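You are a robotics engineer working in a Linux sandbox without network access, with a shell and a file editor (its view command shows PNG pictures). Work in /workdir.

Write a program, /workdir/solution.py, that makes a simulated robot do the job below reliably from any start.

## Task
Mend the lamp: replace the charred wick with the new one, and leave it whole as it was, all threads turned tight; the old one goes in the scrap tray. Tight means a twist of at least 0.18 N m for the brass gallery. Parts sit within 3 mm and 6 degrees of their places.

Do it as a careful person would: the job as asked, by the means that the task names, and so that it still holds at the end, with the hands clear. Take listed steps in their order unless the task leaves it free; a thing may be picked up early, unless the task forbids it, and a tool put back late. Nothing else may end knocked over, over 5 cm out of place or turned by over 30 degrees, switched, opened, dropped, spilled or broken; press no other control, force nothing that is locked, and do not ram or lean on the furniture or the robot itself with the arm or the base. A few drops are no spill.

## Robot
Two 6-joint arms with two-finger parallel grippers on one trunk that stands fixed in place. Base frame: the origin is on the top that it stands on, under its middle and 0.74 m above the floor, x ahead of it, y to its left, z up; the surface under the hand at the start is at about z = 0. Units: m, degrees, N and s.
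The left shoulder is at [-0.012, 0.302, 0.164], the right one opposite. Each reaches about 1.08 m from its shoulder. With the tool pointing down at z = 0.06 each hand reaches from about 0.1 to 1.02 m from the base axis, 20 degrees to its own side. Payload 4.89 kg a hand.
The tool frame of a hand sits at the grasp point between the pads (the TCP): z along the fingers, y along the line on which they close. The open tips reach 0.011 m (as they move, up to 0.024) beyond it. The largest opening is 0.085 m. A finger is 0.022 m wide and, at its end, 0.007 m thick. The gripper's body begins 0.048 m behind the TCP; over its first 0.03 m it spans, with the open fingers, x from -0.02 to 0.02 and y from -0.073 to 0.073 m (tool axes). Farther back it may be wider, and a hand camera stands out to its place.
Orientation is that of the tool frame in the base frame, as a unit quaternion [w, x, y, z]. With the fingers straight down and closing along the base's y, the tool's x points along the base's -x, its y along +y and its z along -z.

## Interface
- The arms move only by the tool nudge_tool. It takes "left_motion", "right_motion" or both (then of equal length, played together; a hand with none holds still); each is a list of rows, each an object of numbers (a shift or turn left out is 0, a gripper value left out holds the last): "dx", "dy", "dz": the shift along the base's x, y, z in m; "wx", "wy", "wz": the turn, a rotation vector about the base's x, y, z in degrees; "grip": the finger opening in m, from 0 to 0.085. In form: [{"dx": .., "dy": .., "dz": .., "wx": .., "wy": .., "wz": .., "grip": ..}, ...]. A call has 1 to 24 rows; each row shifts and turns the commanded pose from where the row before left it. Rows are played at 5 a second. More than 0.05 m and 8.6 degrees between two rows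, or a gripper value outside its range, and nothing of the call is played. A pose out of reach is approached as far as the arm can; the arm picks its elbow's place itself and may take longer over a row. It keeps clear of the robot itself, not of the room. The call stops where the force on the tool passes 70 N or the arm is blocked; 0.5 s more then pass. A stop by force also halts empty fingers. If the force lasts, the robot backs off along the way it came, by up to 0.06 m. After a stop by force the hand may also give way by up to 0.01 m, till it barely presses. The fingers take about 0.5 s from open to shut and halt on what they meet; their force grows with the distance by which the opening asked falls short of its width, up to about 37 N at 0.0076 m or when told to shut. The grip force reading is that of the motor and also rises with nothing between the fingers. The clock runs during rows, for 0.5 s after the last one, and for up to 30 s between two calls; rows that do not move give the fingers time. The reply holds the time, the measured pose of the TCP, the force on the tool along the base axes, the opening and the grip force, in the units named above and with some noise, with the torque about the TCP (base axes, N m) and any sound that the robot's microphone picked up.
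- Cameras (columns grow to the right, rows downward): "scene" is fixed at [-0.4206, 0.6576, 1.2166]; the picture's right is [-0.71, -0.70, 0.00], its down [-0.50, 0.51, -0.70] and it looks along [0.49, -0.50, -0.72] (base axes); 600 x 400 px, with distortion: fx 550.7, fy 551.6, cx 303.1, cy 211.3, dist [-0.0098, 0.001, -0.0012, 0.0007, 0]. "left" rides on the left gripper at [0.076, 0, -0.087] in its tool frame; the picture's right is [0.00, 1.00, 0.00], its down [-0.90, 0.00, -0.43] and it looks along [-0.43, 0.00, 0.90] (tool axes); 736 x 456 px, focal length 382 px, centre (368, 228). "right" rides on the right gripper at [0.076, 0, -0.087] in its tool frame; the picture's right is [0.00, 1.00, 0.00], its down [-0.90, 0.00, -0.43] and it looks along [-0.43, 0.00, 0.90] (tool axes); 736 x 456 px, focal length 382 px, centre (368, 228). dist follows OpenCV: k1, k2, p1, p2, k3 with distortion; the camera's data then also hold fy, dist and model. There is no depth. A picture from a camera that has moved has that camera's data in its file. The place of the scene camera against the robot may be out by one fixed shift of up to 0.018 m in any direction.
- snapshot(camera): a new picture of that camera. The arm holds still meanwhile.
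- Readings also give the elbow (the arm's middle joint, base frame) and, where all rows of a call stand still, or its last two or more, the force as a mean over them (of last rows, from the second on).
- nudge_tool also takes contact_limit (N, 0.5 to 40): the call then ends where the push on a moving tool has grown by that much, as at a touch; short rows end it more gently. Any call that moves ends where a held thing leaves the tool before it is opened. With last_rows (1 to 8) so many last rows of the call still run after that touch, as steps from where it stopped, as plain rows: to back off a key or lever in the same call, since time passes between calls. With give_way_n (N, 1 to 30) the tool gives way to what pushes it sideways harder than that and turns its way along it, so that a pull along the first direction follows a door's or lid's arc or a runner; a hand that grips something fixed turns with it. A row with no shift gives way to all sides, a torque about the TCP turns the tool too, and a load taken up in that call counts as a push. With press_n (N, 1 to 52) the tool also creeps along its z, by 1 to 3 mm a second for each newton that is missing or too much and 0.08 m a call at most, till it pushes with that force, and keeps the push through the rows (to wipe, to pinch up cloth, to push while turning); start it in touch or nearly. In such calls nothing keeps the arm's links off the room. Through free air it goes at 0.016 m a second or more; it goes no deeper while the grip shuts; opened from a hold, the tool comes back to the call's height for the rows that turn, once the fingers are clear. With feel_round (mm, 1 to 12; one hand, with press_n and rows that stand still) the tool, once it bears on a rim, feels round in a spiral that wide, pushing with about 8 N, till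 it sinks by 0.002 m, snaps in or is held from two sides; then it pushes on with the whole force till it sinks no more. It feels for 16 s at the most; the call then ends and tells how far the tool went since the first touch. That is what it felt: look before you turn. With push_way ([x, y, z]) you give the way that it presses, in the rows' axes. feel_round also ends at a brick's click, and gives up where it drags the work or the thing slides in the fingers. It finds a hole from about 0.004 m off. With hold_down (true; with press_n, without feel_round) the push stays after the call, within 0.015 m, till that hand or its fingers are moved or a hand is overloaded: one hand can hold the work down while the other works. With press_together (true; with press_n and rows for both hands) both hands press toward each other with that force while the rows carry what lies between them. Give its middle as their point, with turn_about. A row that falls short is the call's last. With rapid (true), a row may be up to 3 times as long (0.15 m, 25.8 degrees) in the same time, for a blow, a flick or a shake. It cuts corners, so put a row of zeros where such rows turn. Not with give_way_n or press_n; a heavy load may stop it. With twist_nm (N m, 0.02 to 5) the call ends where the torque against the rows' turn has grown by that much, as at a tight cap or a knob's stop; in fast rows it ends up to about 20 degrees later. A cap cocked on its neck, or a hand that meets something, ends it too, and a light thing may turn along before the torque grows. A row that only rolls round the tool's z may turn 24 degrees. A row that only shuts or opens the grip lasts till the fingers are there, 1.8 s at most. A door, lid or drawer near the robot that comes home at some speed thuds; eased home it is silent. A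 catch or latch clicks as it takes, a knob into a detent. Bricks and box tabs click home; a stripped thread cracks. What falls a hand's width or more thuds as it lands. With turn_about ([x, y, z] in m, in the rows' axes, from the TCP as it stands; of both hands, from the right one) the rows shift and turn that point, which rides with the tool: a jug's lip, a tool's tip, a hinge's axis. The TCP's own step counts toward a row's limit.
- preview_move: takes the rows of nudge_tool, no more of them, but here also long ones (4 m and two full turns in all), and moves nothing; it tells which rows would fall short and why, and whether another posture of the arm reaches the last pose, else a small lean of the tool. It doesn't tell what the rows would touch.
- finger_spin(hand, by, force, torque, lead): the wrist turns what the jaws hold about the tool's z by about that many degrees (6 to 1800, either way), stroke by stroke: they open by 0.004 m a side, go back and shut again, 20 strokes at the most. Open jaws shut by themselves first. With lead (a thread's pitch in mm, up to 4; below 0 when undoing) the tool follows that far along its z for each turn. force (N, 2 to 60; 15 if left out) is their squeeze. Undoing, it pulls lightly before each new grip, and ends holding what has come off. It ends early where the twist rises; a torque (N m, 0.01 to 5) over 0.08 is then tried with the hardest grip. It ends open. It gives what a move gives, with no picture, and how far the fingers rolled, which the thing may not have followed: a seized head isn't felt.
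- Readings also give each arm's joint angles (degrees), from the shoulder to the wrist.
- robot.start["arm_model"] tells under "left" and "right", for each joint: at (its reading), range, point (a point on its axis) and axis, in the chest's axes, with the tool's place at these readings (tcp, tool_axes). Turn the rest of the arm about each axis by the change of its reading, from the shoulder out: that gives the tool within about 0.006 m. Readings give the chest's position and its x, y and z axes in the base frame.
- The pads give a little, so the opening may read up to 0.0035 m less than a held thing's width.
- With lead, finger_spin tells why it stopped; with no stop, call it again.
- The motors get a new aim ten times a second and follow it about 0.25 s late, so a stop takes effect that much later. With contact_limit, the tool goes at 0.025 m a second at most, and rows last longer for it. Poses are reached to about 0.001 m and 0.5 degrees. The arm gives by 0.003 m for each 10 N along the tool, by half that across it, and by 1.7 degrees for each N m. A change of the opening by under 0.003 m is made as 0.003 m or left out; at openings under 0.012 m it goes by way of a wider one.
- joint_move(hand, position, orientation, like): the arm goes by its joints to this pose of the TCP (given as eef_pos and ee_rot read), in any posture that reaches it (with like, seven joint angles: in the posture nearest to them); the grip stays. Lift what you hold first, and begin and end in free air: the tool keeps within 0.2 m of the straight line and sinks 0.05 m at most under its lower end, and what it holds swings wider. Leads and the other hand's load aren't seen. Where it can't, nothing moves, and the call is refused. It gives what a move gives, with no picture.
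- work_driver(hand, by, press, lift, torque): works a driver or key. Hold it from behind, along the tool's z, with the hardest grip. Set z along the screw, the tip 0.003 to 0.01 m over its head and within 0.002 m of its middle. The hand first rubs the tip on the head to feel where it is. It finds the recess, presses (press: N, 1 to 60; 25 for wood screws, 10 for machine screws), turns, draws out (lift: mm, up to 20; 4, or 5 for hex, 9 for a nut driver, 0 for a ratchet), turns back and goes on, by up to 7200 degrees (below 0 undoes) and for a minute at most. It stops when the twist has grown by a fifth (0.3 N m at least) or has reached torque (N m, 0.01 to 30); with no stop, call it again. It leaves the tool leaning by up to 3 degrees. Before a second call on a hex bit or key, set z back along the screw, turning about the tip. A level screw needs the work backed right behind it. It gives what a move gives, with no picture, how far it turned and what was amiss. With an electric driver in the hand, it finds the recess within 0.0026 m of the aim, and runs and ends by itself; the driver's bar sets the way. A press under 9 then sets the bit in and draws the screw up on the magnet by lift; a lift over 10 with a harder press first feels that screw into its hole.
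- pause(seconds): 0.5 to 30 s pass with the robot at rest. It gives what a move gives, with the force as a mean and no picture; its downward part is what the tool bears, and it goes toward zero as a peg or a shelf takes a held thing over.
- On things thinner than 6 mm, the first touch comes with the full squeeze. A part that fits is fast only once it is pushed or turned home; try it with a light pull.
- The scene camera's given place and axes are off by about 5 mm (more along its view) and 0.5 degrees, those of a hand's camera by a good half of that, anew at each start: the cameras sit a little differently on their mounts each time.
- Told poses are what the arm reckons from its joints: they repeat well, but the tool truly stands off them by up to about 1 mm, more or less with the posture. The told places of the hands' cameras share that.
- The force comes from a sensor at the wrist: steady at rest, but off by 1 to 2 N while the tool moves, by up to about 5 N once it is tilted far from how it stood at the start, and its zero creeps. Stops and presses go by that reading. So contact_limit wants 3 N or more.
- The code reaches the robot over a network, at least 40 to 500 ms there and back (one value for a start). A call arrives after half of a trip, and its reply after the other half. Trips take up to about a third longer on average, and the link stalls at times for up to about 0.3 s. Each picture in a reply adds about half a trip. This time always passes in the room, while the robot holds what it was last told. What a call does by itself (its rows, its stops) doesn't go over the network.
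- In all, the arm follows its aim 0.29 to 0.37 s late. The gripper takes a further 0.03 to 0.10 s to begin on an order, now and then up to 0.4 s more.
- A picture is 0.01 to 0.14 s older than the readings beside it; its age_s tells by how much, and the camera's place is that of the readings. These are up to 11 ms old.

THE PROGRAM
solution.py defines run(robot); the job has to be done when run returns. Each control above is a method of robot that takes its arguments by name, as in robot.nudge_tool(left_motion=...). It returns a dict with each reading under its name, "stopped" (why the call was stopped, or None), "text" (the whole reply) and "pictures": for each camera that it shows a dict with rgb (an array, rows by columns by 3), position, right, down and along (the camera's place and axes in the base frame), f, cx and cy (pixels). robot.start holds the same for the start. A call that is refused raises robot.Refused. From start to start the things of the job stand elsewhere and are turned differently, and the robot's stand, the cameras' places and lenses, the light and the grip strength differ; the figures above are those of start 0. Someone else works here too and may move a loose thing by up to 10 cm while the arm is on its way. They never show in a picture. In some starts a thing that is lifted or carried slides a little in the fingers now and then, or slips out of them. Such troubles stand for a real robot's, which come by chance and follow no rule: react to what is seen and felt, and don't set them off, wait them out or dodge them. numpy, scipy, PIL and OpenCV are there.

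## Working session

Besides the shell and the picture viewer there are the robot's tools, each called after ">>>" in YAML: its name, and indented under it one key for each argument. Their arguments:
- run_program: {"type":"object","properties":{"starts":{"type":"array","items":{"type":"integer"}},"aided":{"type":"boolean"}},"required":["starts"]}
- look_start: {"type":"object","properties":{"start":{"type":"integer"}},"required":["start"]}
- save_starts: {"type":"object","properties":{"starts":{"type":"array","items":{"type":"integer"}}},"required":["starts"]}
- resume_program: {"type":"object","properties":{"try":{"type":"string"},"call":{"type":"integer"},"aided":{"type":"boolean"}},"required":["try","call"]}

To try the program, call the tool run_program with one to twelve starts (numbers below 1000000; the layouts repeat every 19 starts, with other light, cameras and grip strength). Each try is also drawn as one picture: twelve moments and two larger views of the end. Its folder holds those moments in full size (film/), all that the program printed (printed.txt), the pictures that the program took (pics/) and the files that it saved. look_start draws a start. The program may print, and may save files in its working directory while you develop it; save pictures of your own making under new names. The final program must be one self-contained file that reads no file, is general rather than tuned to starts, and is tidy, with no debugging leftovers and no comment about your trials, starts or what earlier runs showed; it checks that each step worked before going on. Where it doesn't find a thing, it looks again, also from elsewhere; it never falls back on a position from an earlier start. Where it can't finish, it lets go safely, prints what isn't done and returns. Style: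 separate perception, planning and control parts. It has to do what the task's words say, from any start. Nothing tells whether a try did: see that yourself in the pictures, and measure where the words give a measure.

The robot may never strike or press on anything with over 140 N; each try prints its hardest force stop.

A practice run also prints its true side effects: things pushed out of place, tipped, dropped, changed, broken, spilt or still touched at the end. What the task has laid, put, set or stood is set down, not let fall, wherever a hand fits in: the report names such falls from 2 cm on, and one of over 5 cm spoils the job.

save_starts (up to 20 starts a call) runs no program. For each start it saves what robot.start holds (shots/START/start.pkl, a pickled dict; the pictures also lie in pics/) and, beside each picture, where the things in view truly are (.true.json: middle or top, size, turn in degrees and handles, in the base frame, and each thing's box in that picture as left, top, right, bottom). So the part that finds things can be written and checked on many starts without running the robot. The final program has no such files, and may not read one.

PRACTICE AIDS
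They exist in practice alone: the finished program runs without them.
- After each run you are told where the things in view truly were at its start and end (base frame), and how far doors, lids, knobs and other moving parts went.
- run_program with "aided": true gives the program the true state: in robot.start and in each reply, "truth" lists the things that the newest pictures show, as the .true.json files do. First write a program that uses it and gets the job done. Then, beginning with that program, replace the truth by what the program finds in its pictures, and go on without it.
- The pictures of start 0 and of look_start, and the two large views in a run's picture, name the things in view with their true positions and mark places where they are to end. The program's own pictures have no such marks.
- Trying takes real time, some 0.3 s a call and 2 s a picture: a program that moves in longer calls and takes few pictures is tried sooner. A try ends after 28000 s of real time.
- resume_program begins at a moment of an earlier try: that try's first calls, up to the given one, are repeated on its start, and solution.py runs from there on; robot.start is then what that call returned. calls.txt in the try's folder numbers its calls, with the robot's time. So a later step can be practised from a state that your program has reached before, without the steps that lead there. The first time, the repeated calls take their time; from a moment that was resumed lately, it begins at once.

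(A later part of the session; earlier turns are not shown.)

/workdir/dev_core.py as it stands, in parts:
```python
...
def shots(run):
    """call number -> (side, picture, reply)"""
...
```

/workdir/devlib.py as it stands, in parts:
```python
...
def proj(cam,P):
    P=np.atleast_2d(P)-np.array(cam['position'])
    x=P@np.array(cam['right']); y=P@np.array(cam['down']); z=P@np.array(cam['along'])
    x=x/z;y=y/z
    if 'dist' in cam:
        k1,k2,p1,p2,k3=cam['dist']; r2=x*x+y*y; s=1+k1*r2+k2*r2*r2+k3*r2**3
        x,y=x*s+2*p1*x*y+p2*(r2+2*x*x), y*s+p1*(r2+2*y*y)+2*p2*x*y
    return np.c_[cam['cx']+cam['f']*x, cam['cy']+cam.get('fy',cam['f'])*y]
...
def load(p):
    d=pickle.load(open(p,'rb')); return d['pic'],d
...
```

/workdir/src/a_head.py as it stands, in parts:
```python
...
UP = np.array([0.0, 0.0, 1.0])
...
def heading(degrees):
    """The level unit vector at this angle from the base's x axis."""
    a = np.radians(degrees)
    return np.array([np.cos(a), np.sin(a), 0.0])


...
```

View /workdir/runs/020_start70/film.png

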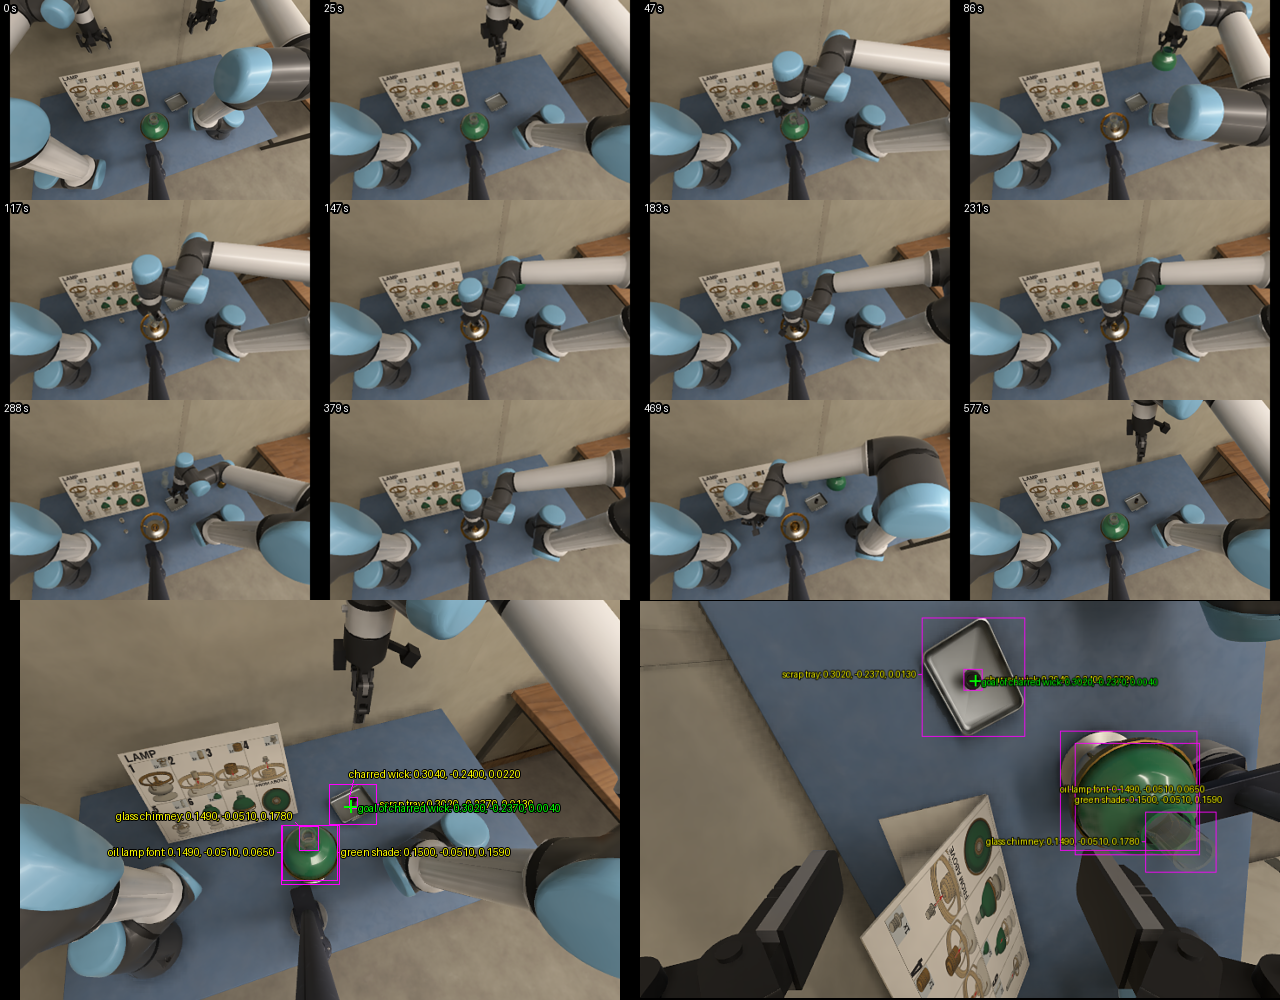

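```bash
cd /workdir; f=runs/020_start70/printed.txt; grep -v '^   #' $f | cut -c1-150 | grep -v chose | head -130; grep -A7 '>> unscrew' $f | cut -c1-170;  grep "press_n" $f | tail -24 | cut -c1-150
```

```text
>> survey
  lamp False None None
  lamp True [145.97 -54.78   0.04] [0.59, 0.24]
  tray True Rectangle(middle=array([ 0.3 , -0.24,  0.  ]), yaw=104, size=(0.13, 0.1))
  found new wick True (array([280.55, 129.54,  -0.  ]), array([0., 0., 1.]))
>> calibrate
  lamp True [152.18 -51.28   0.76] [0.61]
  calib 0.64
>> take shade
  lamp True [150.19 -49.55   0.02] [0.65, 0.23]
  top shade (array([ 0.1 , -0.09,  0.13]), '0.0')
>> park shade
  held [-0.22 -0.19 93.44] [ 0.02 -0.02] q 0.79
  inplace shade True [ 414.99 -435.56   -0.24] [0. 0. 1.] [0.86, 0.34, 0.23]
>> take chimney
  lamp True [150.05 -49.29   0.11] [0.76, 0.29]
  top chimney (array([ 0.1 , -0.29,  0.43]), '0.1')
>> park chimney
  held [  0.21  -0.16 115.51] [0.05 0.  ] q 0.64
  inplace chimney True [ 459.51 -210.08   -0.52] [0. 0. 1.] [0.72]
>> take thimble
  lamp True [150.17 -49.42  -0.25] [0.88, 0.29]
  top thimble (array([-0.09, -0.1 ,  0.03]), '0.3')
>> park thimble
  held [ 0.19 -0.13 42.16] [-0.02 -0.2 ] q 0.74
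  inplace thimble True [205.29 120.62  -0.01] [0. 0. 1.] [0.84, 0.36, 0.17]
>> take gallery
  lamp True [150.27 -49.3   -0.49] [0.89, 0.28]
  top gallery (array([ 0.03,  0.12, -0.34]), '0.2')
>> unscrew 
>> park gallery
  held [-0.77 -0.44 37.78] [ 0.11 -0.14] q 0.85
  inplace gallery True [ 340.25 -600.05   -0.47] [0. 0. 1.] [0.84, 0.35, 0.25]
>> take charred wick
  lamp True [149.64 -50.12  -0.24] [0.85, 0.26]
  top charred wick (array([ 0.07, -0.03, -0.31]), '0.3')
>> scrap charred wick
  held [ 0.03 -0.14 43.22] [0.03 0.06] q 0.84
  tray True Rectangle(middle=array([ 0.31, -0.24,  0.  ]), yaw=104, size=(0.13, 0.1))
  held [-0.19 -0.28 43.32] [ 0.14 -0.05] q 0.82
  inplace charred wick True [ 304.7  -240.6     3.91] [0. 0. 1.] [0.9, 0.47, 0.25]
>> take new wick
  inplace new wick True [277.56 130.22  -0.03] [0. 0. 1.] [0.91, 0.1]
  inplace new wick True [277.75 130.21  -0.21] [0. 0. 1.] [0.96, 0.3, 0.01]
>> fit new wick
  held [ 0.18  0.23 42.26] [ 0.2  -0.12] q 0.90
  lamp True [149.77 -50.4   -0.25] [0.84, 0.26]
  INSERT new wick True -0.3
  lamp True [149.73 -50.31  -0.5 ] [0.86, 0.23]
  top new wick (array([0.12, 0.06, 0.02]), '0.6')
>> take gallery
  inplace gallery True [ 340.28 -600.42   -0.46] [0. 0. 1.] [0.8]
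  inplace gallery True [ 340.33 -600.24   -0.75] [0. 0. 1.] [0.87, 0.32, 0.31]
>> fit gallery
  held [ 0.04  0.38 37.47] [ 0.01 -0.16] q 0.88
  lamp True [149.57 -50.11  -0.27] [0.79, 0.25]
  INSERT gallery True 5.0
>> screw_tight
  lamp True [149.02 -50.31  -0.42] [0.88, 0.3]
  top gallery (array([ 0.01,  0.08, -0.24]), '0.1')
>> take thimble
  inplace thimble True [204.81 120.87  -0.02] [0. 0. 1.] [0.72]
  inplace thimble True [205.27 120.6   -0.03] [0. 0. 1.] [0.82, 0.32, 0.21]
>> fit thimble
  held [ 0.74 -0.06 41.87] [-0.11 -0.08] q 0.46
  lamp True [149.17 -50.23  -0.34] [0.88, 0.28]
  INSERT thimble True 0.1
  lamp True [149.07 -50.34  -0.22] [0.87, 0.27]
  top thimble (array([-0.41, -0.01,  0.17]), '0.3')
>> take chimney
  inplace chimney True [ 459.77 -210.2    -0.55] [0. 0. 1.] [0.62, 0.16, 0.13]
  inplace chimney True [ 459.85 -210.06   -0.58] [0. 0. 1.] [0.74, 0.09, 0.08]
>> fit chimney
  held [  0.88   0.27 115.16] [-0.29 -0.  ] q 0.57
  lamp True [149.04 -50.43  -0.13] [0.91]
  INSERT chimney True 0.2
  lamp True [149.16 -50.37  -0.24] [0.77, 0.26]
  top chimney (array([ 0.04, -0.48,  0.3 ]), '0.1')
>> take shade
  inplace shade True [ 415.27 -435.79   -0.26] [0. 0. 1.] [0.91]
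  inplace shade True [ 415.06 -435.68   -0.34] [0. 0. 1.] [0.88, 0.39, 0.15]
>> fit shade
  held [ 0.57 -0.22 93.54] [ 0.29 -0.17] q 0.74
  lamp True [149.9  -51.64  -0.02] [0.73]
  held [ 0.39  0.14 93.61] [ 0.29 -0.08] q 0.80
  INSERT shade True -0.5
  lamp True [149.26 -50.47  -0.35] [0.54, 0.23]
  top shade (array([ 0.49,  0.06, -0.34]), '0.1')
>> review
  tray True Rectangle(middle=array([ 0.31, -0.24,  0.  ]), yaw=104, size=(0.13, 0.1))
  inplace charred wick True [ 304.54 -240.76    3.89] [0. 0. 1.] [0.82, 0.32]
The lamp is mended, and the charred wick is in the scrap tray.
mount [-0.1   1.87  3.45 -0.15 -0.14 -0.13] cpu 26
                                                                                                                                                      
EVENTS 0 TROUBLES []
>> unscrew 
   #94 t=172 n=12 d=[   0.      0.      0.   -209.93] -> [150.6 -49.3 181.4] F [-0.5, -0.6, -0.1] Tz 0.01 op 0.0851 0.0  
   #95 t=173 n=1 d=[0 0 0 0] 0.074-> [150.6 -49.3 181.4] F [-0.2, -0.1, 0.0] Tz 0.02 op 0.0743 0.0  
   #96 t=174 n=2 d=[ 0.2   0.1  -9.4  -0.02] -> [150.4 -49.3 172.5] F [0.2, 0.1, 1.4] Tz 0.0 op 0.0743 0.1  
   #97 t=178 n=11 d=[  0.   0. -50.   0.] {'contact_limit': 5.0}-> [150.4 -49.5 122.2] F [0.1, -0.9, 0.9] Tz 0.01 op 0.0743 0.1  
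   #98 t=179 n=1 d=[0 0 0 0] 0.044-> [150.1 -49.8 122.6] F [-1.4, -2.7, 2.1] Tz 0.05 op 0.0536 23.6  
   #99 t=183 n=17 d=[ 0.  0.  0. 40.] {'press_n': 11.8}-> [149.3 -48.8 120.5] F [-5.0, -1.9, 12.1] Tz -0.05 op 0.0536 23.0  
   #100 t=187 n=18 d=[  0.     0.     0.   260.06] {'press_n': 5.0}-> [151.1 -49.2 122.2] F [1.5, -2.0, 4.5] Tz -0.05 op 0.0536 23.3  
   #100 t=187 n=18 d=[  0.     0.     0.   260.06] {'press_n': 5.0}-> [151.1 -49.2 122.2] F [1.5, -2.0, 4.5] Tz -0.05 op 0.0536 23.3  
   #105 t=200 n=20 d=[  0.     0.     0.   300.13] {'press_n': 5.0}-> [150.4 -49.6 125.6] F [-2.2, -1.1, 5.9] Tz -0.05 op 0.054 24.9  
   #110 t=213 n=20 d=[  0.     0.     0.   299.95] {'press_n': 5.0}-> [149.8 -49.8 127.7] F [-1.0, -0.9, 5.5] Tz -0.03 op 0.0533 22.5  
   #115 t=226 n=20 d=[  0.     0.     0.   300.03] {'press_n': 5.0}-> [150.4 -49.8 128.7] F [-1.6, -2.4, 5.7] Tz -0.03 op 0.0536 25.0  
   #195 t=371 n=24 d=[   0.    0.    0. -300.] {'press_n': 8.0, 'twist_nm': 0.15}-> [149.7 -50.3 126.5] F [-1.6, -2.4, 8.8] Tz 0.04 op 0.0536 24.4  
   #200 t=384 n=24 d=[   0.    0.    0. -300.] {'press_n': 8.0, 'twist_nm': 0.15}-> [149.7 -50.2 125.2] F [-0.5, -3.0, 8.2] Tz 0.04 op 0.054 24.2  
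   #205 t=398 n=24 d=[   0.    0.    0. -300.] {'press_n': 8.0, 'twist_nm': 0.15}-> [149.9 -50.6 122.8] F [-1.3, -1.8, 6.0] Tz 0.04 op 0.0536 23.3  
   #210 t=409 n=11 d=[   0.     0.     0.  -110.9] {'press_n': 8.0, 'twist_nm': 0.15}-> [149.7 -50.6 122.8] F [-1.3, -6.0, 7.3] Tz 0.03 op 0.0536 24.4
   #215 t=417 n=4 d=[ 0.  0.  0. -4.] {'press_n': 11.4}-> [149.9 -50.6 122.9] F [0.6, -7.8, 11.0] Tz 0.04 op 0.0536 23.2  
   #216 t=418 n=4 d=[ 0.  0.  0. -4.] {'press_n': 11.6}-> [150.  -50.7 122.8] F [0.3, -8.1, 11.8] Tz 0.02 op 0.0536 22.8  
   #217 t=420 n=4 d=[ 0.  0.  0. -4.] {'press_n': 11.4}-> [149.9 -50.7 122.8] F [0.7, -6.9, 11.7] Tz 0.03 op 0.0536 23.4  
   #218 t=421 n=4 d=[ 0.  0.  0. -4.] {'press_n': 11.7}-> [149.9 -50.6 122.8] F [0.6, -7.3, 11.5] Tz 0.05 op 0.0536 23.3  
   #219 t=423 n=4 d=[ 0.  0.  0. -4.] {'press_n': 11.65}-> [149.9 -50.7 122.7] F [0.8, -6.8, 12.1] Tz 0.02 op 0.0536 22.5  
   #220 t=424 n=4 d=[ 0.  0.  0. -4.] {'press_n': 11.25}-> [149.9 -50.8 122.6] F [0.4, -7.3, 11.5] Tz 0.04 op 0.0536 23.0  
   #221 t=426 n=4 d=[ 0.  0.  0. -4.] {'press_n': 11.5}-> [149.9 -50.9 122.6] F [1.5, -5.4, 10.6] Tz 0.03 op 0.0536 23.2  
   #222 t=428 n=4 d=[ 0.  0.  0. -4.] {'press_n': 11.6}-> [149.9 -50.6 122.6] F [0.2, -7.8, 12.4] Tz 0.04 op 0.0536 23.9  
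   #223 t=429 n=4 d=[ 0.  0.  0. -4.] {'press_n': 11.95}-> [150.1 -50.8 122.7] F [1.4, -7.2, 9.2] Tz 0.03 op 0.0536 23.2  
   #224 t=431 n=4 d=[ 0.  0.  0. -4.] {'press_n': 11.6}-> [150.1 -51.  122.7] F [2.1, -5.2, 10.3] Tz 0.05 op 0.0536 22.8  
   #225 t=432 n=4 d=[ 0.  0.  0. -4.] {'press_n': 11.4}-> [150.1 -50.9 122.6] F [1.3, -8.9, 14.6] Tz 0.06 op 0.0536 23.3  
   #226 t=434 n=4 d=[ 0.  0.  0. -4.] {'press_n': 11.65}-> [150.  -50.8 122.6] F [0.5, -7.9, 12.2] Tz 0.12 op 0.0536 23.4  
   #227 t=435 n=4 d=[ 0.  0.  0. -4.] {'press_n': 11.7}-> [150.  -50.8 122.6] F [0.5, -8.1, 12.0] Tz 0.18 op 0.0536 23.2  
   #228 t=437 n=4 d=[ 0.  0.  0. -4.] {'press_n': 11.6}-> [149.9 -50.9 122.5] F [0.7, -7.5, 12.5] Tz 0.21 op 0.0536 23.5  
   #229 t=439 n=4 d=[ 0.  0.  0. -4.] {'press_n': 11.75}-> [149.8 -50.7 122.5] F [-3.9, -6.8, 12.5] Tz 0.25 op 0.0536 23.2  
   #230 t=440 n=4 d=[ 0.  0.  0. -4.] {'press_n': 11.6}-> [149.6 -50.6 122.4] F [-2.3, -6.7, 11.9] Tz 0.3 op 0.0536 23.2  
```

```bash
cd /workdir; cat > endstate.py <<'E'
import pickle,sys,re,glob
import numpy as np
for run in sys.argv[1:]:
    s,log=pickle.load(open(run+'/log.pkl','rb')); first={}; last={}
    for r in [s]+[l[2] for l in log]:
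        for t in r.get('truth') or []:
            if 'centre' in t: first.setdefault(t['name'],t); last[t['name']]=t
    for n in last: print('%-20s'%n,first[n]['centre'],first[n]['yaw'],'->',last[n]['centre'],last[n]['yaw'],last[n]['tilt'],last[n]['foot_top_z'])
E
python endstate.py runs/020_start70; python - <<'E'
from dev_core import *
S=shots('runs/020_start70')
print(sorted(S)[:8])
best=None
for i in sorted(S)[:6]:
    s,p,r=S[i]
    c=np.array([0.435,0.148,0]); a=heading(-93); n=heading(-3)
    lo=c-n*0.0965; hi=c+n*0.056+UP*0.265
    U,V=np.meshgrid(np.linspace(-0.21,0.21,1260),np.linspace(1,0,900))
    P=lo+V[...,None]*(hi-lo)+U[...,None]*a
    px=proj(p,P.reshape(-1,3)).reshape(*U.shape,2).astype(np.float32)
    ok=((px>0).all(2)&(px[...,0]<736)&(px[...,1]<456)).mean(); area=np.ptp(px[...,0])*np.ptp(px[...,1])
    print(i,ok,area)
    im=cv2.remap(np.ascontiguousarray(p['rgb'][:,:,::-1]),px[...,0],px[...,1],cv2.INTER_CUBIC)
    if best is None or ok>best[0]: best=(ok,im)
cv2.imwrite('viz/a.png',best[1])
E
```

```text
new wick             [0.277, 0.13, 0.018] 179.0 -> [0.149, -0.05, 0.103] -96.0 0 [0.085, 0.121]
glass chimney        [0.15, -0.05, 0.178] -90.0 -> [0.149, -0.051, 0.178] -90.0 0 [0.11, 0.245]
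green shade          [0.15, -0.05, 0.159] -90.0 -> [0.15, -0.051, 0.159] -90.0 0 [0.115, 0.203]
brass gallery        [0.15, -0.05, 0.107] -90.0 -> [0.149, -0.051, 0.107] -65.0 0 [0.085, 0.128]
leaflet              [0.435, 0.148, 0.133] -93.0 -> [0.435, 0.148, 0.133] -93.0 0 [0.0, 0.265]
scrap tray           [0.302, -0.237, 0.013] -78.0 -> [0.302, -0.237, 0.013] -78.0 0 [0.0, 0.025]
oil lamp font        [0.15, -0.05, 0.065] -90.0 -> [0.149, -0.051, 0.065] -91.0 0 [0.0, 0.13]
perforated thimble   [0.15, -0.05, 0.133] -90.0 -> [0.148, -0.051, 0.133] -90.0 0 [0.118, 0.148]
charred wick         [0.15, -0.05, 0.103] -90.0 -> [0.304, -0.24, 0.022] 155.0 0 [0.004, 0.04]
[2, 4, 7, 9, 11, 13, 17, 19]
2 0.0 3.4004794e+16
4 0.8517989417989418 173036.2
7 0.17589241622574955 936229.5
9 0.9296322751322751 41542.547
11 0.771436507936508 70490.13
13 0.9671666666666666 175896.95
```

View /workdir/viz/a.png

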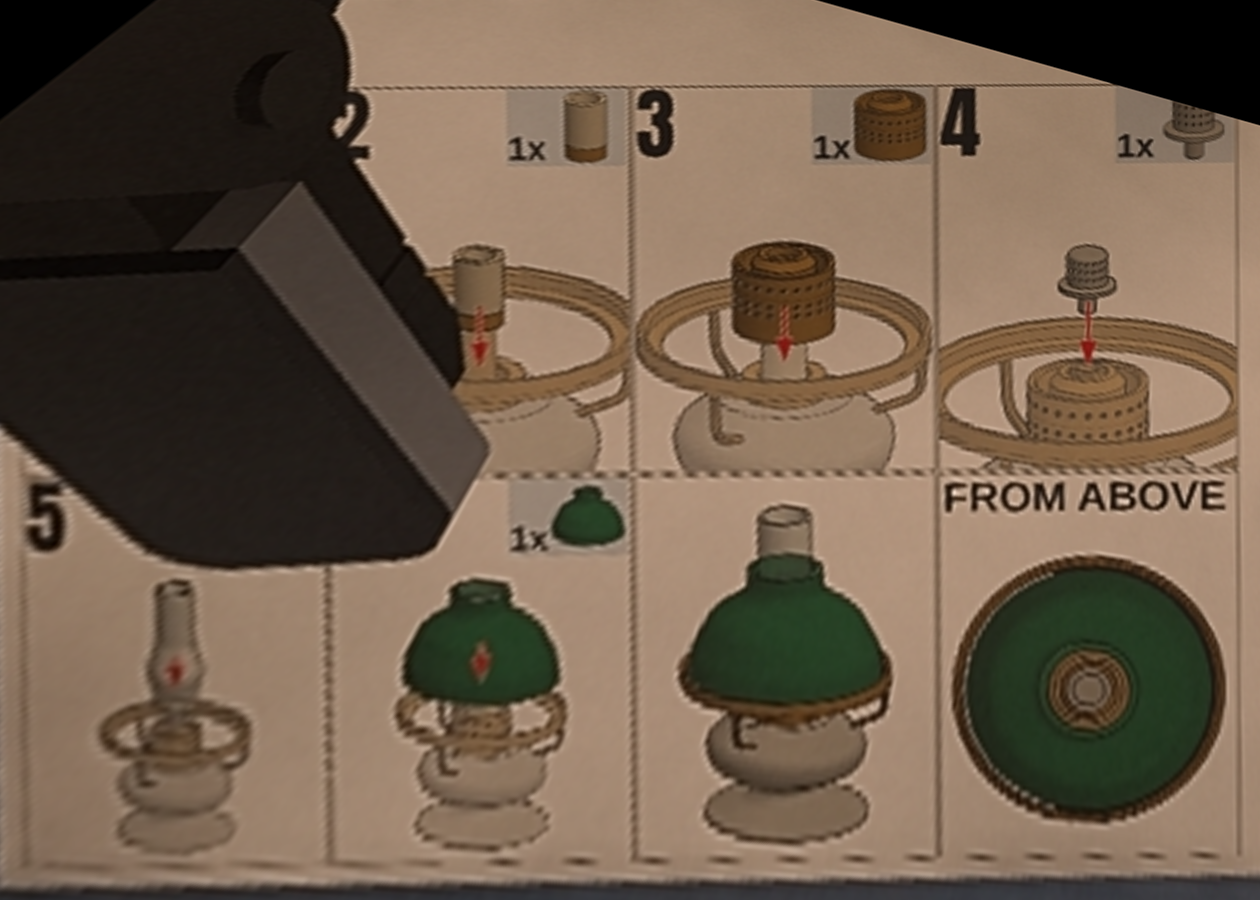

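>>> run_program:
  starts: [57,65,62,69,67,71,72,73,74,75,77,78]
  aided: true

```text
start 57: the program ran to its end; ended at 652 s after 332 calls; force stops 0; side effects: none; picture: runs/021_start57/film.png
truly, at the start (base frame, m): new wick middle [0.015, 0.099, 0.018], turned -57.0 degrees; perforated thimble middle [0.15, -0.05, 0.133], turned -90.0 degrees; glass chimney middle [0.15, -0.05, 0.178], turned -90.0 degrees; green shade middle [0.15, -0.05, 0.159], turned -90.0 degrees; brass gallery middle [0.15, -0.05, 0.107], turned -90.0 degrees; scrap tray top [0.273, -0.262, 0.004], turned -114.0 degrees
truly, at the end (base frame, m): perforated thimble middle [0.15, -0.05, 0.133], turned -91.0 degrees; glass chimney middle [0.15, -0.05, 0.178], turned -90.0 degrees; green shade middle [0.15, -0.049, 0.159], turned -90.0 degrees; brass gallery middle [0.149, -0.05, 0.107], turned -65.0 degrees; charred wick middle [0.274, -0.26, 0.022], turned 110.0 degrees; scrap tray top [0.273, -0.262, 0.004], turned -114.0 degrees; scrap tray middle [0.273, -0.262, 0.013], turned -114.0 degrees; oil lamp font middle [0.149, -0.05, 0.065], turned -90.0 degrees
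-259.54    3.81] [0. 0. 1.] [0.81, 0.37]
   #332 t=652 n=10 d=[ 54.9   40.1  150.     6.35] -> [ 330.6 -219.7  419.6] F [-1.2, -0.9, -0.1] Tz -0.02 op 0.0851 0.1  
The lamp is mended, and the charred wick is in the scrap tray.
mount [-2.04  0.6   1.65  0.1  -0.03 -0.03] cpu 29
                                                                                                                                                                                                                                                                                                                                                                                                                                                                                                                                                                                                                                                                                                                                                                                                                                                                                                                                                                                                                                                                                                                                                                                                                                                                                                                                                                                                                                                                                                                                                                                                                                                                                                                                                                                                                                                                                                                                                                                                                                                                                                                                                                                                          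                                                                              
EVENTS 0 TROUBLES []

start 65: the program ran to its end; ended at 165 s after 309 calls; force stops 0; side effects: none; picture: runs/021_start65/film.png
truly, at the start (base frame, m): new wick middle [0.011, 0.145, 0.018], turned -67.0 degrees; glass chimney middle [0.15, 0.1, 0.178], turned -90.0 degrees; green shade middle [0.15, 0.1, 0.159], turned -90.0 degrees; brass gallery middle [0.15, 0.1, 0.107], turned -90.0 degrees; scrap tray top [0.347, -0.128, 0.004], turned -124.0 degrees; leaflet middle [0.425, 0.288, 0.133], turned -74.0 degrees; scrap tray middle [0.347, -0.128, 0.013], turned -124.0 degrees
truly, at the end (base frame, m): new wick middle [0.011, 0.145, 0.018], turned -67.0 degrees; glass chimney middle [0.15, 0.1, 0.178], turned -90.0 degrees; green shade middle [0.15, 0.1, 0.159], turned -90.0 degrees; scrap tray top [0.347, -0.128, 0.004], turned -124.0 degrees; scrap tray middle [0.347, -0.128, 0.013], turned -124.0 degrees; oil lamp font middle [0.15, 0.1, 0.065], turned -90.0 degrees
                                                                                                                                                                                                                                                                                                                                                                                                                                                                                                                                                                                                                                                                                                                                                                                                                                                                                                                                                                                                                                                                                                                                                                                                                                                                                                                               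                                                                                                                                                                                                                                                                                                                                                                                                                                                                                                                                                                                                                                                                                                                                                                                                                                                          
EVENTS 0 TROUBLES ['#50 the hand cannot get there', '#71 the hand cannot get there', '#110 the hand cannot get there', '#149 the hand cannot get there', '#188 the hand cannot get there', '#227 the hand cannot get there', '#266 the hand cannot get there', '#305 the hand cannot get there', '#305 there were too many setbacks with the shade', '#309 the right hand did not get where it was sent']

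start 62: the program ran to its end; ended at 424 s after 331 calls; force stops 0; side effects: none; picture: runs/021_start62/film.png
truly, at the start (base frame, m): new wick middle [0.196, 0.252, 0.018], turned 129.0 degrees; perforated thimble middle [0.15, 0.0, 0.133], turned -90.0 degrees; glass chimney middle [0.15, 0.0, 0.178], turned -90.0 degrees; green shade middle [0.15, 0.0, 0.159], turned -90.0 degrees; scrap tray top [0.272, -0.298, 0.004], turned -127.0 degrees; leaflet middle [0.416, 0.206, 0.133], turned -93.0 degrees
truly, at the end (base frame, m): new wick middle [0.196, 0.252, 0.018], turned 129.0 degrees; perforated thimble middle [0.236, 0.165, 0.015], turned -90.0 degrees; glass chimney middle [0.294, -0.121, 0.068], turned -180.0 degrees; green shade middle [0.446, -0.165, 0.044], turned 165.0 degrees; brass gallery middle [0.43, -0.361, 0.021], turned 161.0 degrees; charred wick middle [0.269, -0.299, 0.022], turned 105.0 degrees; scrap tray top [0.272, -0.298, 0.004], turned -127.0 degrees; scrap tray middle [0.272, -0.298, 0.013], turned -127.0 degrees
                                                                                                                                                                                                                                                                                                                                                                                                                                                                                                                                                                                                                                                                                                                                                                                                                                                                                                                                                                                                                                                                                                                                                                                                                                                                                                                                           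                                                                                                                                                                                                                                                                                                                                                                                                                                                                                                                                                                                                                                                                                                                                                                                                                                                                                              
EVENTS 1 TROUBLES ['#186 the hand cannot get there', '#228 the hand cannot get there', '#270 the hand cannot get there', '#312 the hand cannot get there', '#318 the hand cannot get there', '#322 the hand cannot get there', '#325 the hand cannot get there', '#328 the hand cannot get there', '#328 there were too many setbacks with the new wick']

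start 69: the program ran to its end; ended at 429 s after 385 calls; force stops 0; side effects: none; picture: runs/021_start69/film.png
truly, at the start (base frame, m): new wick middle [0.142, 0.112, 0.018], turned 68.0 degrees; glass chimney middle [0.15, 0.0, 0.178], turned -90.0 degrees; green shade middle [0.15, 0.0, 0.159], turned -90.0 degrees; scrap tray top [0.083, -0.22, 0.004], turned -110.0 degrees
truly, at the end (base frame, m): new wick middle [0.142, 0.112, 0.018], turned 68.0 degrees; perforated thimble middle [0.355, -0.255, 0.015], turned 150.0 degrees; glass chimney middle [0.46, 0.075, 0.068], turned -165.0 degrees; green shade middle [0.355, -0.075, 0.044], turned -179.0 degrees; brass gallery middle [0.475, -0.209, 0.021], turned -171.0 degrees; charred wick middle [0.324, 0.074, 0.018], turned -150.0 degrees; scrap tray top [0.083, -0.22, 0.004], turned -110.0 degrees; leaflet middle [0.337, 0.415, 0.133], turned -80.0 degrees
                                                                                                                                                                                                                                                                                                                                                                                                                                                                                                                                                                                                                                                                                                                                                                                                                                                                                                                                                                                                                                                                                                                                                                                                                                                                                                                                                                                                                                                                                  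                                                                                                                                                                                                                                                                                                                                                                                                                                                                                                                                                                                                                                           
EVENTS 1 TROUBLES ['#162 the charred wick did not come to stand', '#192 the charred wick did not come to stand', '#222 the charred wick did not come to stand', '#252 the charred wick did not come to stand', '#282 the charred wick did not come to stand', '#314 the charred wick did not come to stand', '#344 the charred wick did not come to stand', '#374 the charred wick did not come to stand', '#374 there were too many setbacks with the charred wick']

start 67: the program ran to its end; ended at 511 s after 268 calls; force stops 0; side effects: none; picture: runs/021_start67/film.png
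truly, at the start (base frame, m): new wick middle [0.333, 0.124, 0.018], turned 114.0 degrees; glass chimney middle [0.15, 0.0, 0.178], turned -90.0 degrees; green shade middle [0.15, 0.0, 0.159], turned -90.0 degrees; brass gallery middle [0.15, 0.0, 0.107], turned -90.0 degrees; scrap tray top [0.261, -0.172, 0.004], turned -106.0 degrees; leaflet middle [0.47, 0.313, 0.133], turned -88.0 degrees
truly, at the end (base frame, m): new wick middle [0.15, -0.001, 0.103], turned -127.0 degrees; perforated thimble middle [0.198, 0.078, 0.012], turned -4.0 degrees; glass chimney middle [0.369, -0.029, 0.068], turned -179.0 degrees; green shade middle [0.46, -0.209, 0.044], turned 166.0 degrees; brass gallery middle [0.149, -0.001, 0.107], turned -57.0 degrees; charred wick middle [0.259, -0.175, 0.022], turned 161.0 degrees; scrap tray top [0.261, -0.172, 0.004], turned -106.0 degrees; scrap tray middle [0.261, -0.172, 0.013], turned -106.0 degrees; oil lamp font middle [0.149, -0.001, 0.065], turned -89.0 degrees
                                                                                                                                                                                                                                                                                                                                                                                                                                                                                                                                                                                                                                                                                                                                                                                                                                                                                                                                                                                                                                                                                                                                                                                                                                                                                                                                                                                                                          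                                                                                                                                                                                                                                                                                                                                                                                                                                                                                                                                                                                                                                                                                                                                             
EVENTS 2 TROUBLES ['#245 the fingers did not shut on the thimble', '#253 the hand cannot get there', '#255 the hand cannot get there', '#257 the hand cannot get there', '#259 the hand cannot get there', '#261 the hand cannot get there', '#263 the hand cannot get there', '#265 the hand cannot get there', '#265 there were too many setbacks with the thimble', '#268 the right hand did not get where it was sent']

start 71: the program ran to its end; ended at 111 s after 273 calls; force stops 0; side effects: none; picture: runs/021_start71/film.png
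truly, at the start (base frame, m): new wick middle [0.001, 0.195, 0.018], turned -7.0 degrees; glass chimney middle [0.15, 0.1, 0.178], turned -90.0 degrees; green shade middle [0.15, 0.1, 0.159], turned -90.0 degrees; scrap tray top [0.084, -0.196, 0.004], turned -121.0 degrees; leaflet middle [0.448, 0.265, 0.133], turned -104.0 degrees; oil lamp font middle [0.15, 0.1, 0.065], turned -90.0 degrees
truly, at the end (base frame, m): new wick middle [0.001, 0.195, 0.018], turned -7.0 degrees; glass chimney middle [0.15, 0.1, 0.178], turned -90.0 degrees; green shade middle [0.15, 0.1, 0.159], turned -90.0 degrees; scrap tray top [0.084, -0.196, 0.004], turned -121.0 degrees; scrap tray middle [0.084, -0.196, 0.013], turned -121.0 degrees; oil lamp font middle [0.15, 0.1, 0.065], turned -90.0 degrees
                                                                                                                                                                                                                                                                                                                                                                                                                                                                                                                                                                                                                                                                                                                                                                                                                                                                                                                                                                                                                                                                                                                                                                                                                                                                                                                                                                                                                                                                                                                                                                                                                                                  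                                                                                                                                                                                                                                                                                                                                                                                                                                                                                                                                        
EVENTS 0 TROUBLES ['#50 the hand cannot get there', '#71 the hand cannot get there', '#92 the hand cannot get there', '#113 the hand cannot get there', '#152 the hand cannot get there', '#191 the hand cannot get there', '#230 the hand cannot get there', '#269 the hand cannot get there', '#269 there were too many setbacks with the shade', '#273 the right hand did not get where it was sent']

start 72: the program ran to its end; ended at 735 s after 359 calls; force stops 0; side effects: none; picture: runs/021_start72/film.png
truly, at the start (base frame, m): new wick middle [0.171, 0.179, 0.018], turned -125.0 degrees; glass chimney middle [0.15, 0.05, 0.178], turned -90.0 degrees; green shade middle [0.15, 0.05, 0.159], turned -90.0 degrees; brass gallery middle [0.15, 0.05, 0.107], turned -90.0 degrees; scrap tray top [0.148, -0.177, 0.004], turned -95.0 degrees; leaflet middle [0.482, 0.333, 0.133], turned -89.0 degrees
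truly, at the end (base frame, m): new wick middle [0.15, 0.051, 0.103], turned -76.0 degrees; glass chimney middle [0.149, 0.05, 0.178], turned -90.0 degrees; green shade middle [0.149, 0.051, 0.159], turned -92.0 degrees; brass gallery middle [0.149, 0.05, 0.107], turned -54.0 degrees; charred wick middle [0.145, -0.175, 0.022], turned 150.0 degrees; scrap tray top [0.148, -0.177, 0.004], turned -95.0 degrees
83 -174.59    3.85] [0. 0. 1.] [0.88, 0.24]
   #359 t=735 n=13 d=[185.   -45.1  150.1  -26.73] -> [ 330.2 -220.   420.5] F [0.2, 1.2, 1.5] Tz -0.01 op 0.0851 0.0  
The lamp is mended, and the charred wick is in the scrap tray.
mount [-0.41 -0.55  2.88  0.03 -0.1  -0.04] cpu 29
                                                                                                                                                                                                                                                                                                                                                                                                                                                                                                                                                                                                                                                                                                                                                                                                                                                                                                                                                                                                                                                                                                                                                                                                                                                                                                                                                                                                                                                                                                                                                                                                                                                                                                                                                                           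                                                                                                                                                                                                                                                                                                                                                                                                                                                                                                             
EVENTS 2 TROUBLES []

start 73: the program ran to its end; ended at 696 s after 341 calls; force stops 0; side effects: none; picture: runs/021_start73/film.png
truly, at the start (base frame, m): new wick middle [0.303, -0.018, 0.018], turned -85.0 degrees; glass chimney middle [0.15, 0.05, 0.178], turned -90.0 degrees; green shade middle [0.15, 0.05, 0.159], turned -90.0 degrees; scrap tray top [0.201, -0.174, 0.004], turned -107.0 degrees; leaflet middle [0.357, 0.436, 0.133], turned -91.0 degrees
truly, at the end (base frame, m): new wick middle [0.146, 0.048, 0.103], turned -143.0 degrees; glass chimney middle [0.147, 0.048, 0.178], turned -82.0 degrees; green shade middle [0.146, 0.048, 0.159], turned -92.0 degrees; charred wick middle [0.2, -0.176, 0.022], turned 157.0 degrees; scrap tray top [0.201, -0.174, 0.004], turned -107.0 degrees; leaflet middle [0.357, 0.436, 0.133], turned -91.0 degrees; scrap tray middle [0.201, -0.174, 0.013], turned -107.0 degrees
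96 n=12 d=[130.   -45.   150.   -18.85] -> [ 330.1 -219.9  420.2] F [0.9, -0.3, 0.1] Tz -0.01 op 0.0852 0.1  
The lamp is mended, and the charred wick is in the scrap tray.
mount [ 0.71 -0.59  5.24 -0.44 -0.37 -0.27] cpu 28
                                                                                                                                                                                                                                                                                                                                                                                                                                                                                                                                                                                                                                                                                                                                                                                                                                                                                                                                                                                                                                                                                                                                                                                                                                                                                                                                                                                                                                                                                                                                                                                                                                                                                                                                                                                                                                                                                                                                                                                                                                                                                                                                                                                                                                                                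                        
EVENTS 6 TROUBLES ['stuck new wick', '#195 the gallery does not come off']

start 74: the program ran to its end; ended at 174 s after 291 calls; force stops 0; side effects: none; picture: runs/021_start74/film.png
truly, at the start (base frame, m): glass chimney middle [0.15, 0.1, 0.178], turned -90.0 degrees; green shade middle [0.15, 0.1, 0.159], turned -90.0 degrees; scrap tray top [0.085, -0.183, 0.004], turned -84.0 degrees; leaflet middle [0.397, 0.399, 0.133], turned -81.0 degrees; oil lamp font middle [0.15, 0.1, 0.065], turned -90.0 degrees
truly, at the end (base frame, m): new wick middle [0.219, 0.316, 0.018], turned 24.0 degrees; glass chimney middle [0.15, 0.1, 0.178], turned -90.0 degrees; green shade middle [0.15, 0.1, 0.159], turned -90.0 degrees; scrap tray top [0.085, -0.183, 0.004], turned -84.0 degrees; scrap tray middle [0.085, -0.183, 0.013], turned -84.0 degrees; oil lamp font middle [0.15, 0.1, 0.065], turned -90.0 degrees; leaflet middle [0.397, 0.399, 0.133], turned -81.0 degrees
                                                                                                                                                                                                                                                                                                                                                                                                                                                                                                                                                                                                                                                                                                                                                                                                                                                                                                                                                                                                                                                                                                                                                                                                                                                                                                                                                                                                     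                                                                                                                                                                                                                                                                                                                                                                                                                                                                                                                                                                                                                                                                                                                                                                                     
EVENTS 0 TROUBLES ['#50 the hand cannot get there', '#71 the hand cannot get there', '#92 the hand cannot get there', '#131 the hand cannot get there', '#170 the hand cannot get there', '#209 the hand cannot get there', '#248 the hand cannot get there', '#287 the hand cannot get there', '#287 there were too many setbacks with the shade', '#291 the right hand did not get where it was sent']

start 75: the program ran to its end; ended at 107 s after 291 calls; force stops 0; side effects: none; picture: runs/021_start75/film.png
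truly, at the start (base frame, m): new wick middle [0.14, 0.224, 0.018], turned 83.0 degrees; glass chimney middle [0.15, 0.1, 0.178], turned -90.0 degrees; green shade middle [0.15, 0.1, 0.159], turned -90.0 degrees; brass gallery middle [0.15, 0.1, 0.107], turned -90.0 degrees; scrap tray top [0.242, -0.18, 0.004], turned -121.0 degrees; oil lamp font middle [0.15, 0.1, 0.065], turned -90.0 degrees; leaflet middle [0.423, 0.358, 0.133], turned -93.0 degrees; scrap tray middle [0.242, -0.18, 0.013], turned -121.0 degrees
truly, at the end (base frame, m): new wick middle [0.14, 0.224, 0.018], turned 83.0 degrees; perforated thimble middle [0.15, 0.1, 0.133], turned -90.0 degrees; glass chimney middle [0.15, 0.1, 0.178], turned -90.0 degrees; green shade middle [0.15, 0.1, 0.159], turned -90.0 degrees; brass gallery middle [0.15, 0.1, 0.107], turned -90.0 degrees; scrap tray top [0.242, -0.18, 0.004], turned -121.0 degrees; scrap tray middle [0.242, -0.18, 0.013], turned -121.0 degrees; oil lamp font middle [0.15, 0.1, 0.065], turned -90.0 degrees; leaflet middle [0.423, 0.358, 0.133], turned -93.0 degrees
                                                                                                                                                                                                                                                                                                                                                                                                                                                                                                                                                                                                                                                                                                                                                                                                                                                                                                                                                                                                                                                                                                                                                                                                                                                                                                                          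                                                                                                                                                                                                                                                                                                                                                                                                                                                                                                                                                                                                                                                                                                                                                                                                                                                                
EVENTS 0 TROUBLES ['#50 the hand cannot get there', '#71 the hand cannot get there', '#92 the hand cannot get there', '#131 the hand cannot get there', '#170 the hand cannot get there', '#209 the hand cannot get there', '#248 the hand cannot get there', '#287 the hand cannot get there', '#287 there were too many setbacks with the shade', '#291 the right hand did not get where it was sent']

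start 77: the program ran to its end; ended at 596 s after 314 calls; force stops 0; side effects: none; picture: runs/021_start77/film.png
truly, at the start (base frame, m): new wick middle [0.269, 0.144, 0.018], turned 140.0 degrees; glass chimney middle [0.15, 0.0, 0.178], turned -90.0 degrees; green shade middle [0.15, 0.0, 0.159], turned -90.0 degrees; scrap tray top [0.264, -0.187, 0.004], turned -120.0 degrees; leaflet middle [0.444, 0.34, 0.133], turned -96.0 degrees; scrap tray middle [0.264, -0.187, 0.013], turned -120.0 degrees
truly, at the end (base frame, m): new wick middle [0.149, 0.001, 0.103], turned 156.0 degrees; glass chimney middle [0.149, 0.0, 0.178], turned -90.0 degrees; green shade middle [0.148, 0.0, 0.159], turned -90.0 degrees; charred wick middle [0.264, -0.184, 0.022], turned 104.0 degrees; scrap tray top [0.264, -0.187, 0.004], turned -120.0 degrees; scrap tray middle [0.264, -0.187, 0.013], turned -120.0 degrees; leaflet middle [0.444, 0.34, 0.133], turned -96.0 degrees
44 -184.48    3.83] [0. 0. 1.] [0.79, 0.26]
   #314 t=596 n=10 d=[ 65.   -35.   150.1  -10.44] -> [ 330.  -219.9  420.5] F [-0.1, 0.4, 0.6] Tz 0.01 op 0.0853 0.1  
The lamp is mended, and the charred wick is in the scrap tray.
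mount [-0.45 -0.41  5.81 -0.22 -0.1  -0.05] cpu 26
                                                                                                                                                                                                                                                                                                                                                                                                                                                                                                                                                                                                                                                                                                                                                                                                                                                                                                                                                                                                                                                                                                                                                                                                                                                                                                                                                                                                                                                                                                                                                                                                                                                                                                                                                                                                                                                                                                                                                                                                                                                                                                                                                                                                                                                                                        
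EVENTS 0 TROUBLES []

start 78: the program ran to its end; ended at 166 s after 309 calls; force stops 0; side effects: none; picture: runs/021_start78/film.png
truly, at the start (base frame, m): new wick middle [0.224, 0.214, 0.018], turned 58.0 degrees; glass chimney middle [0.15, 0.1, 0.178], turned -90.0 degrees; green shade middle [0.15, 0.1, 0.159], turned -90.0 degrees; brass gallery middle [0.15, 0.1, 0.107], turned -90.0 degrees; scrap tray top [0.278, -0.103, 0.004], turned -94.0 degrees; leaflet middle [0.406, 0.441, 0.133], turned -89.0 degrees; scrap tray middle [0.278, -0.103, 0.013], turned -94.0 degrees; oil lamp font middle [0.15, 0.1, 0.065], turned -90.0 degrees
truly, at the end (base frame, m): new wick middle [0.224, 0.214, 0.018], turned 58.0 degrees; perforated thimble middle [0.15, 0.1, 0.133], turned -90.0 degrees; glass chimney middle [0.15, 0.1, 0.178], turned -90.0 degrees; green shade middle [0.15, 0.1, 0.159], turned -90.0 degrees; brass gallery middle [0.15, 0.1, 0.107], turned -90.0 degrees; scrap tray top [0.278, -0.103, 0.004], turned -94.0 degrees; scrap tray middle [0.278, -0.103, 0.013], turned -94.0 degrees; oil lamp font middle [0.15, 0.1, 0.065], turned -90.0 degrees; leaflet middle [0.406, 0.441, 0.133], turned -89.0 degrees
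                                                                                                                                                                                                                                                                                                                                                                                                                                                                                                                                                                                                                                                                                                                                                                                                                                                                                                                                                                                                                                                                                                                                                                                                                                                                                                                                                                                                                                                                                                                                                                                                                                                                                                                                                                                                                                                                                                                                                                                                                                                                                                                                                                                         
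EVENTS 0 TROUBLES ['#50 the hand cannot get there', '#71 the hand cannot get there', '#110 the hand cannot get there', '#149 the hand cannot get there', '#188 the hand cannot get there', '#227 the hand cannot get there', '#266 the hand cannot get there', '#305 the hand cannot get there', '#305 there were too many setbacks with the shade', '#309 the right hand did not get where it was sent']
```

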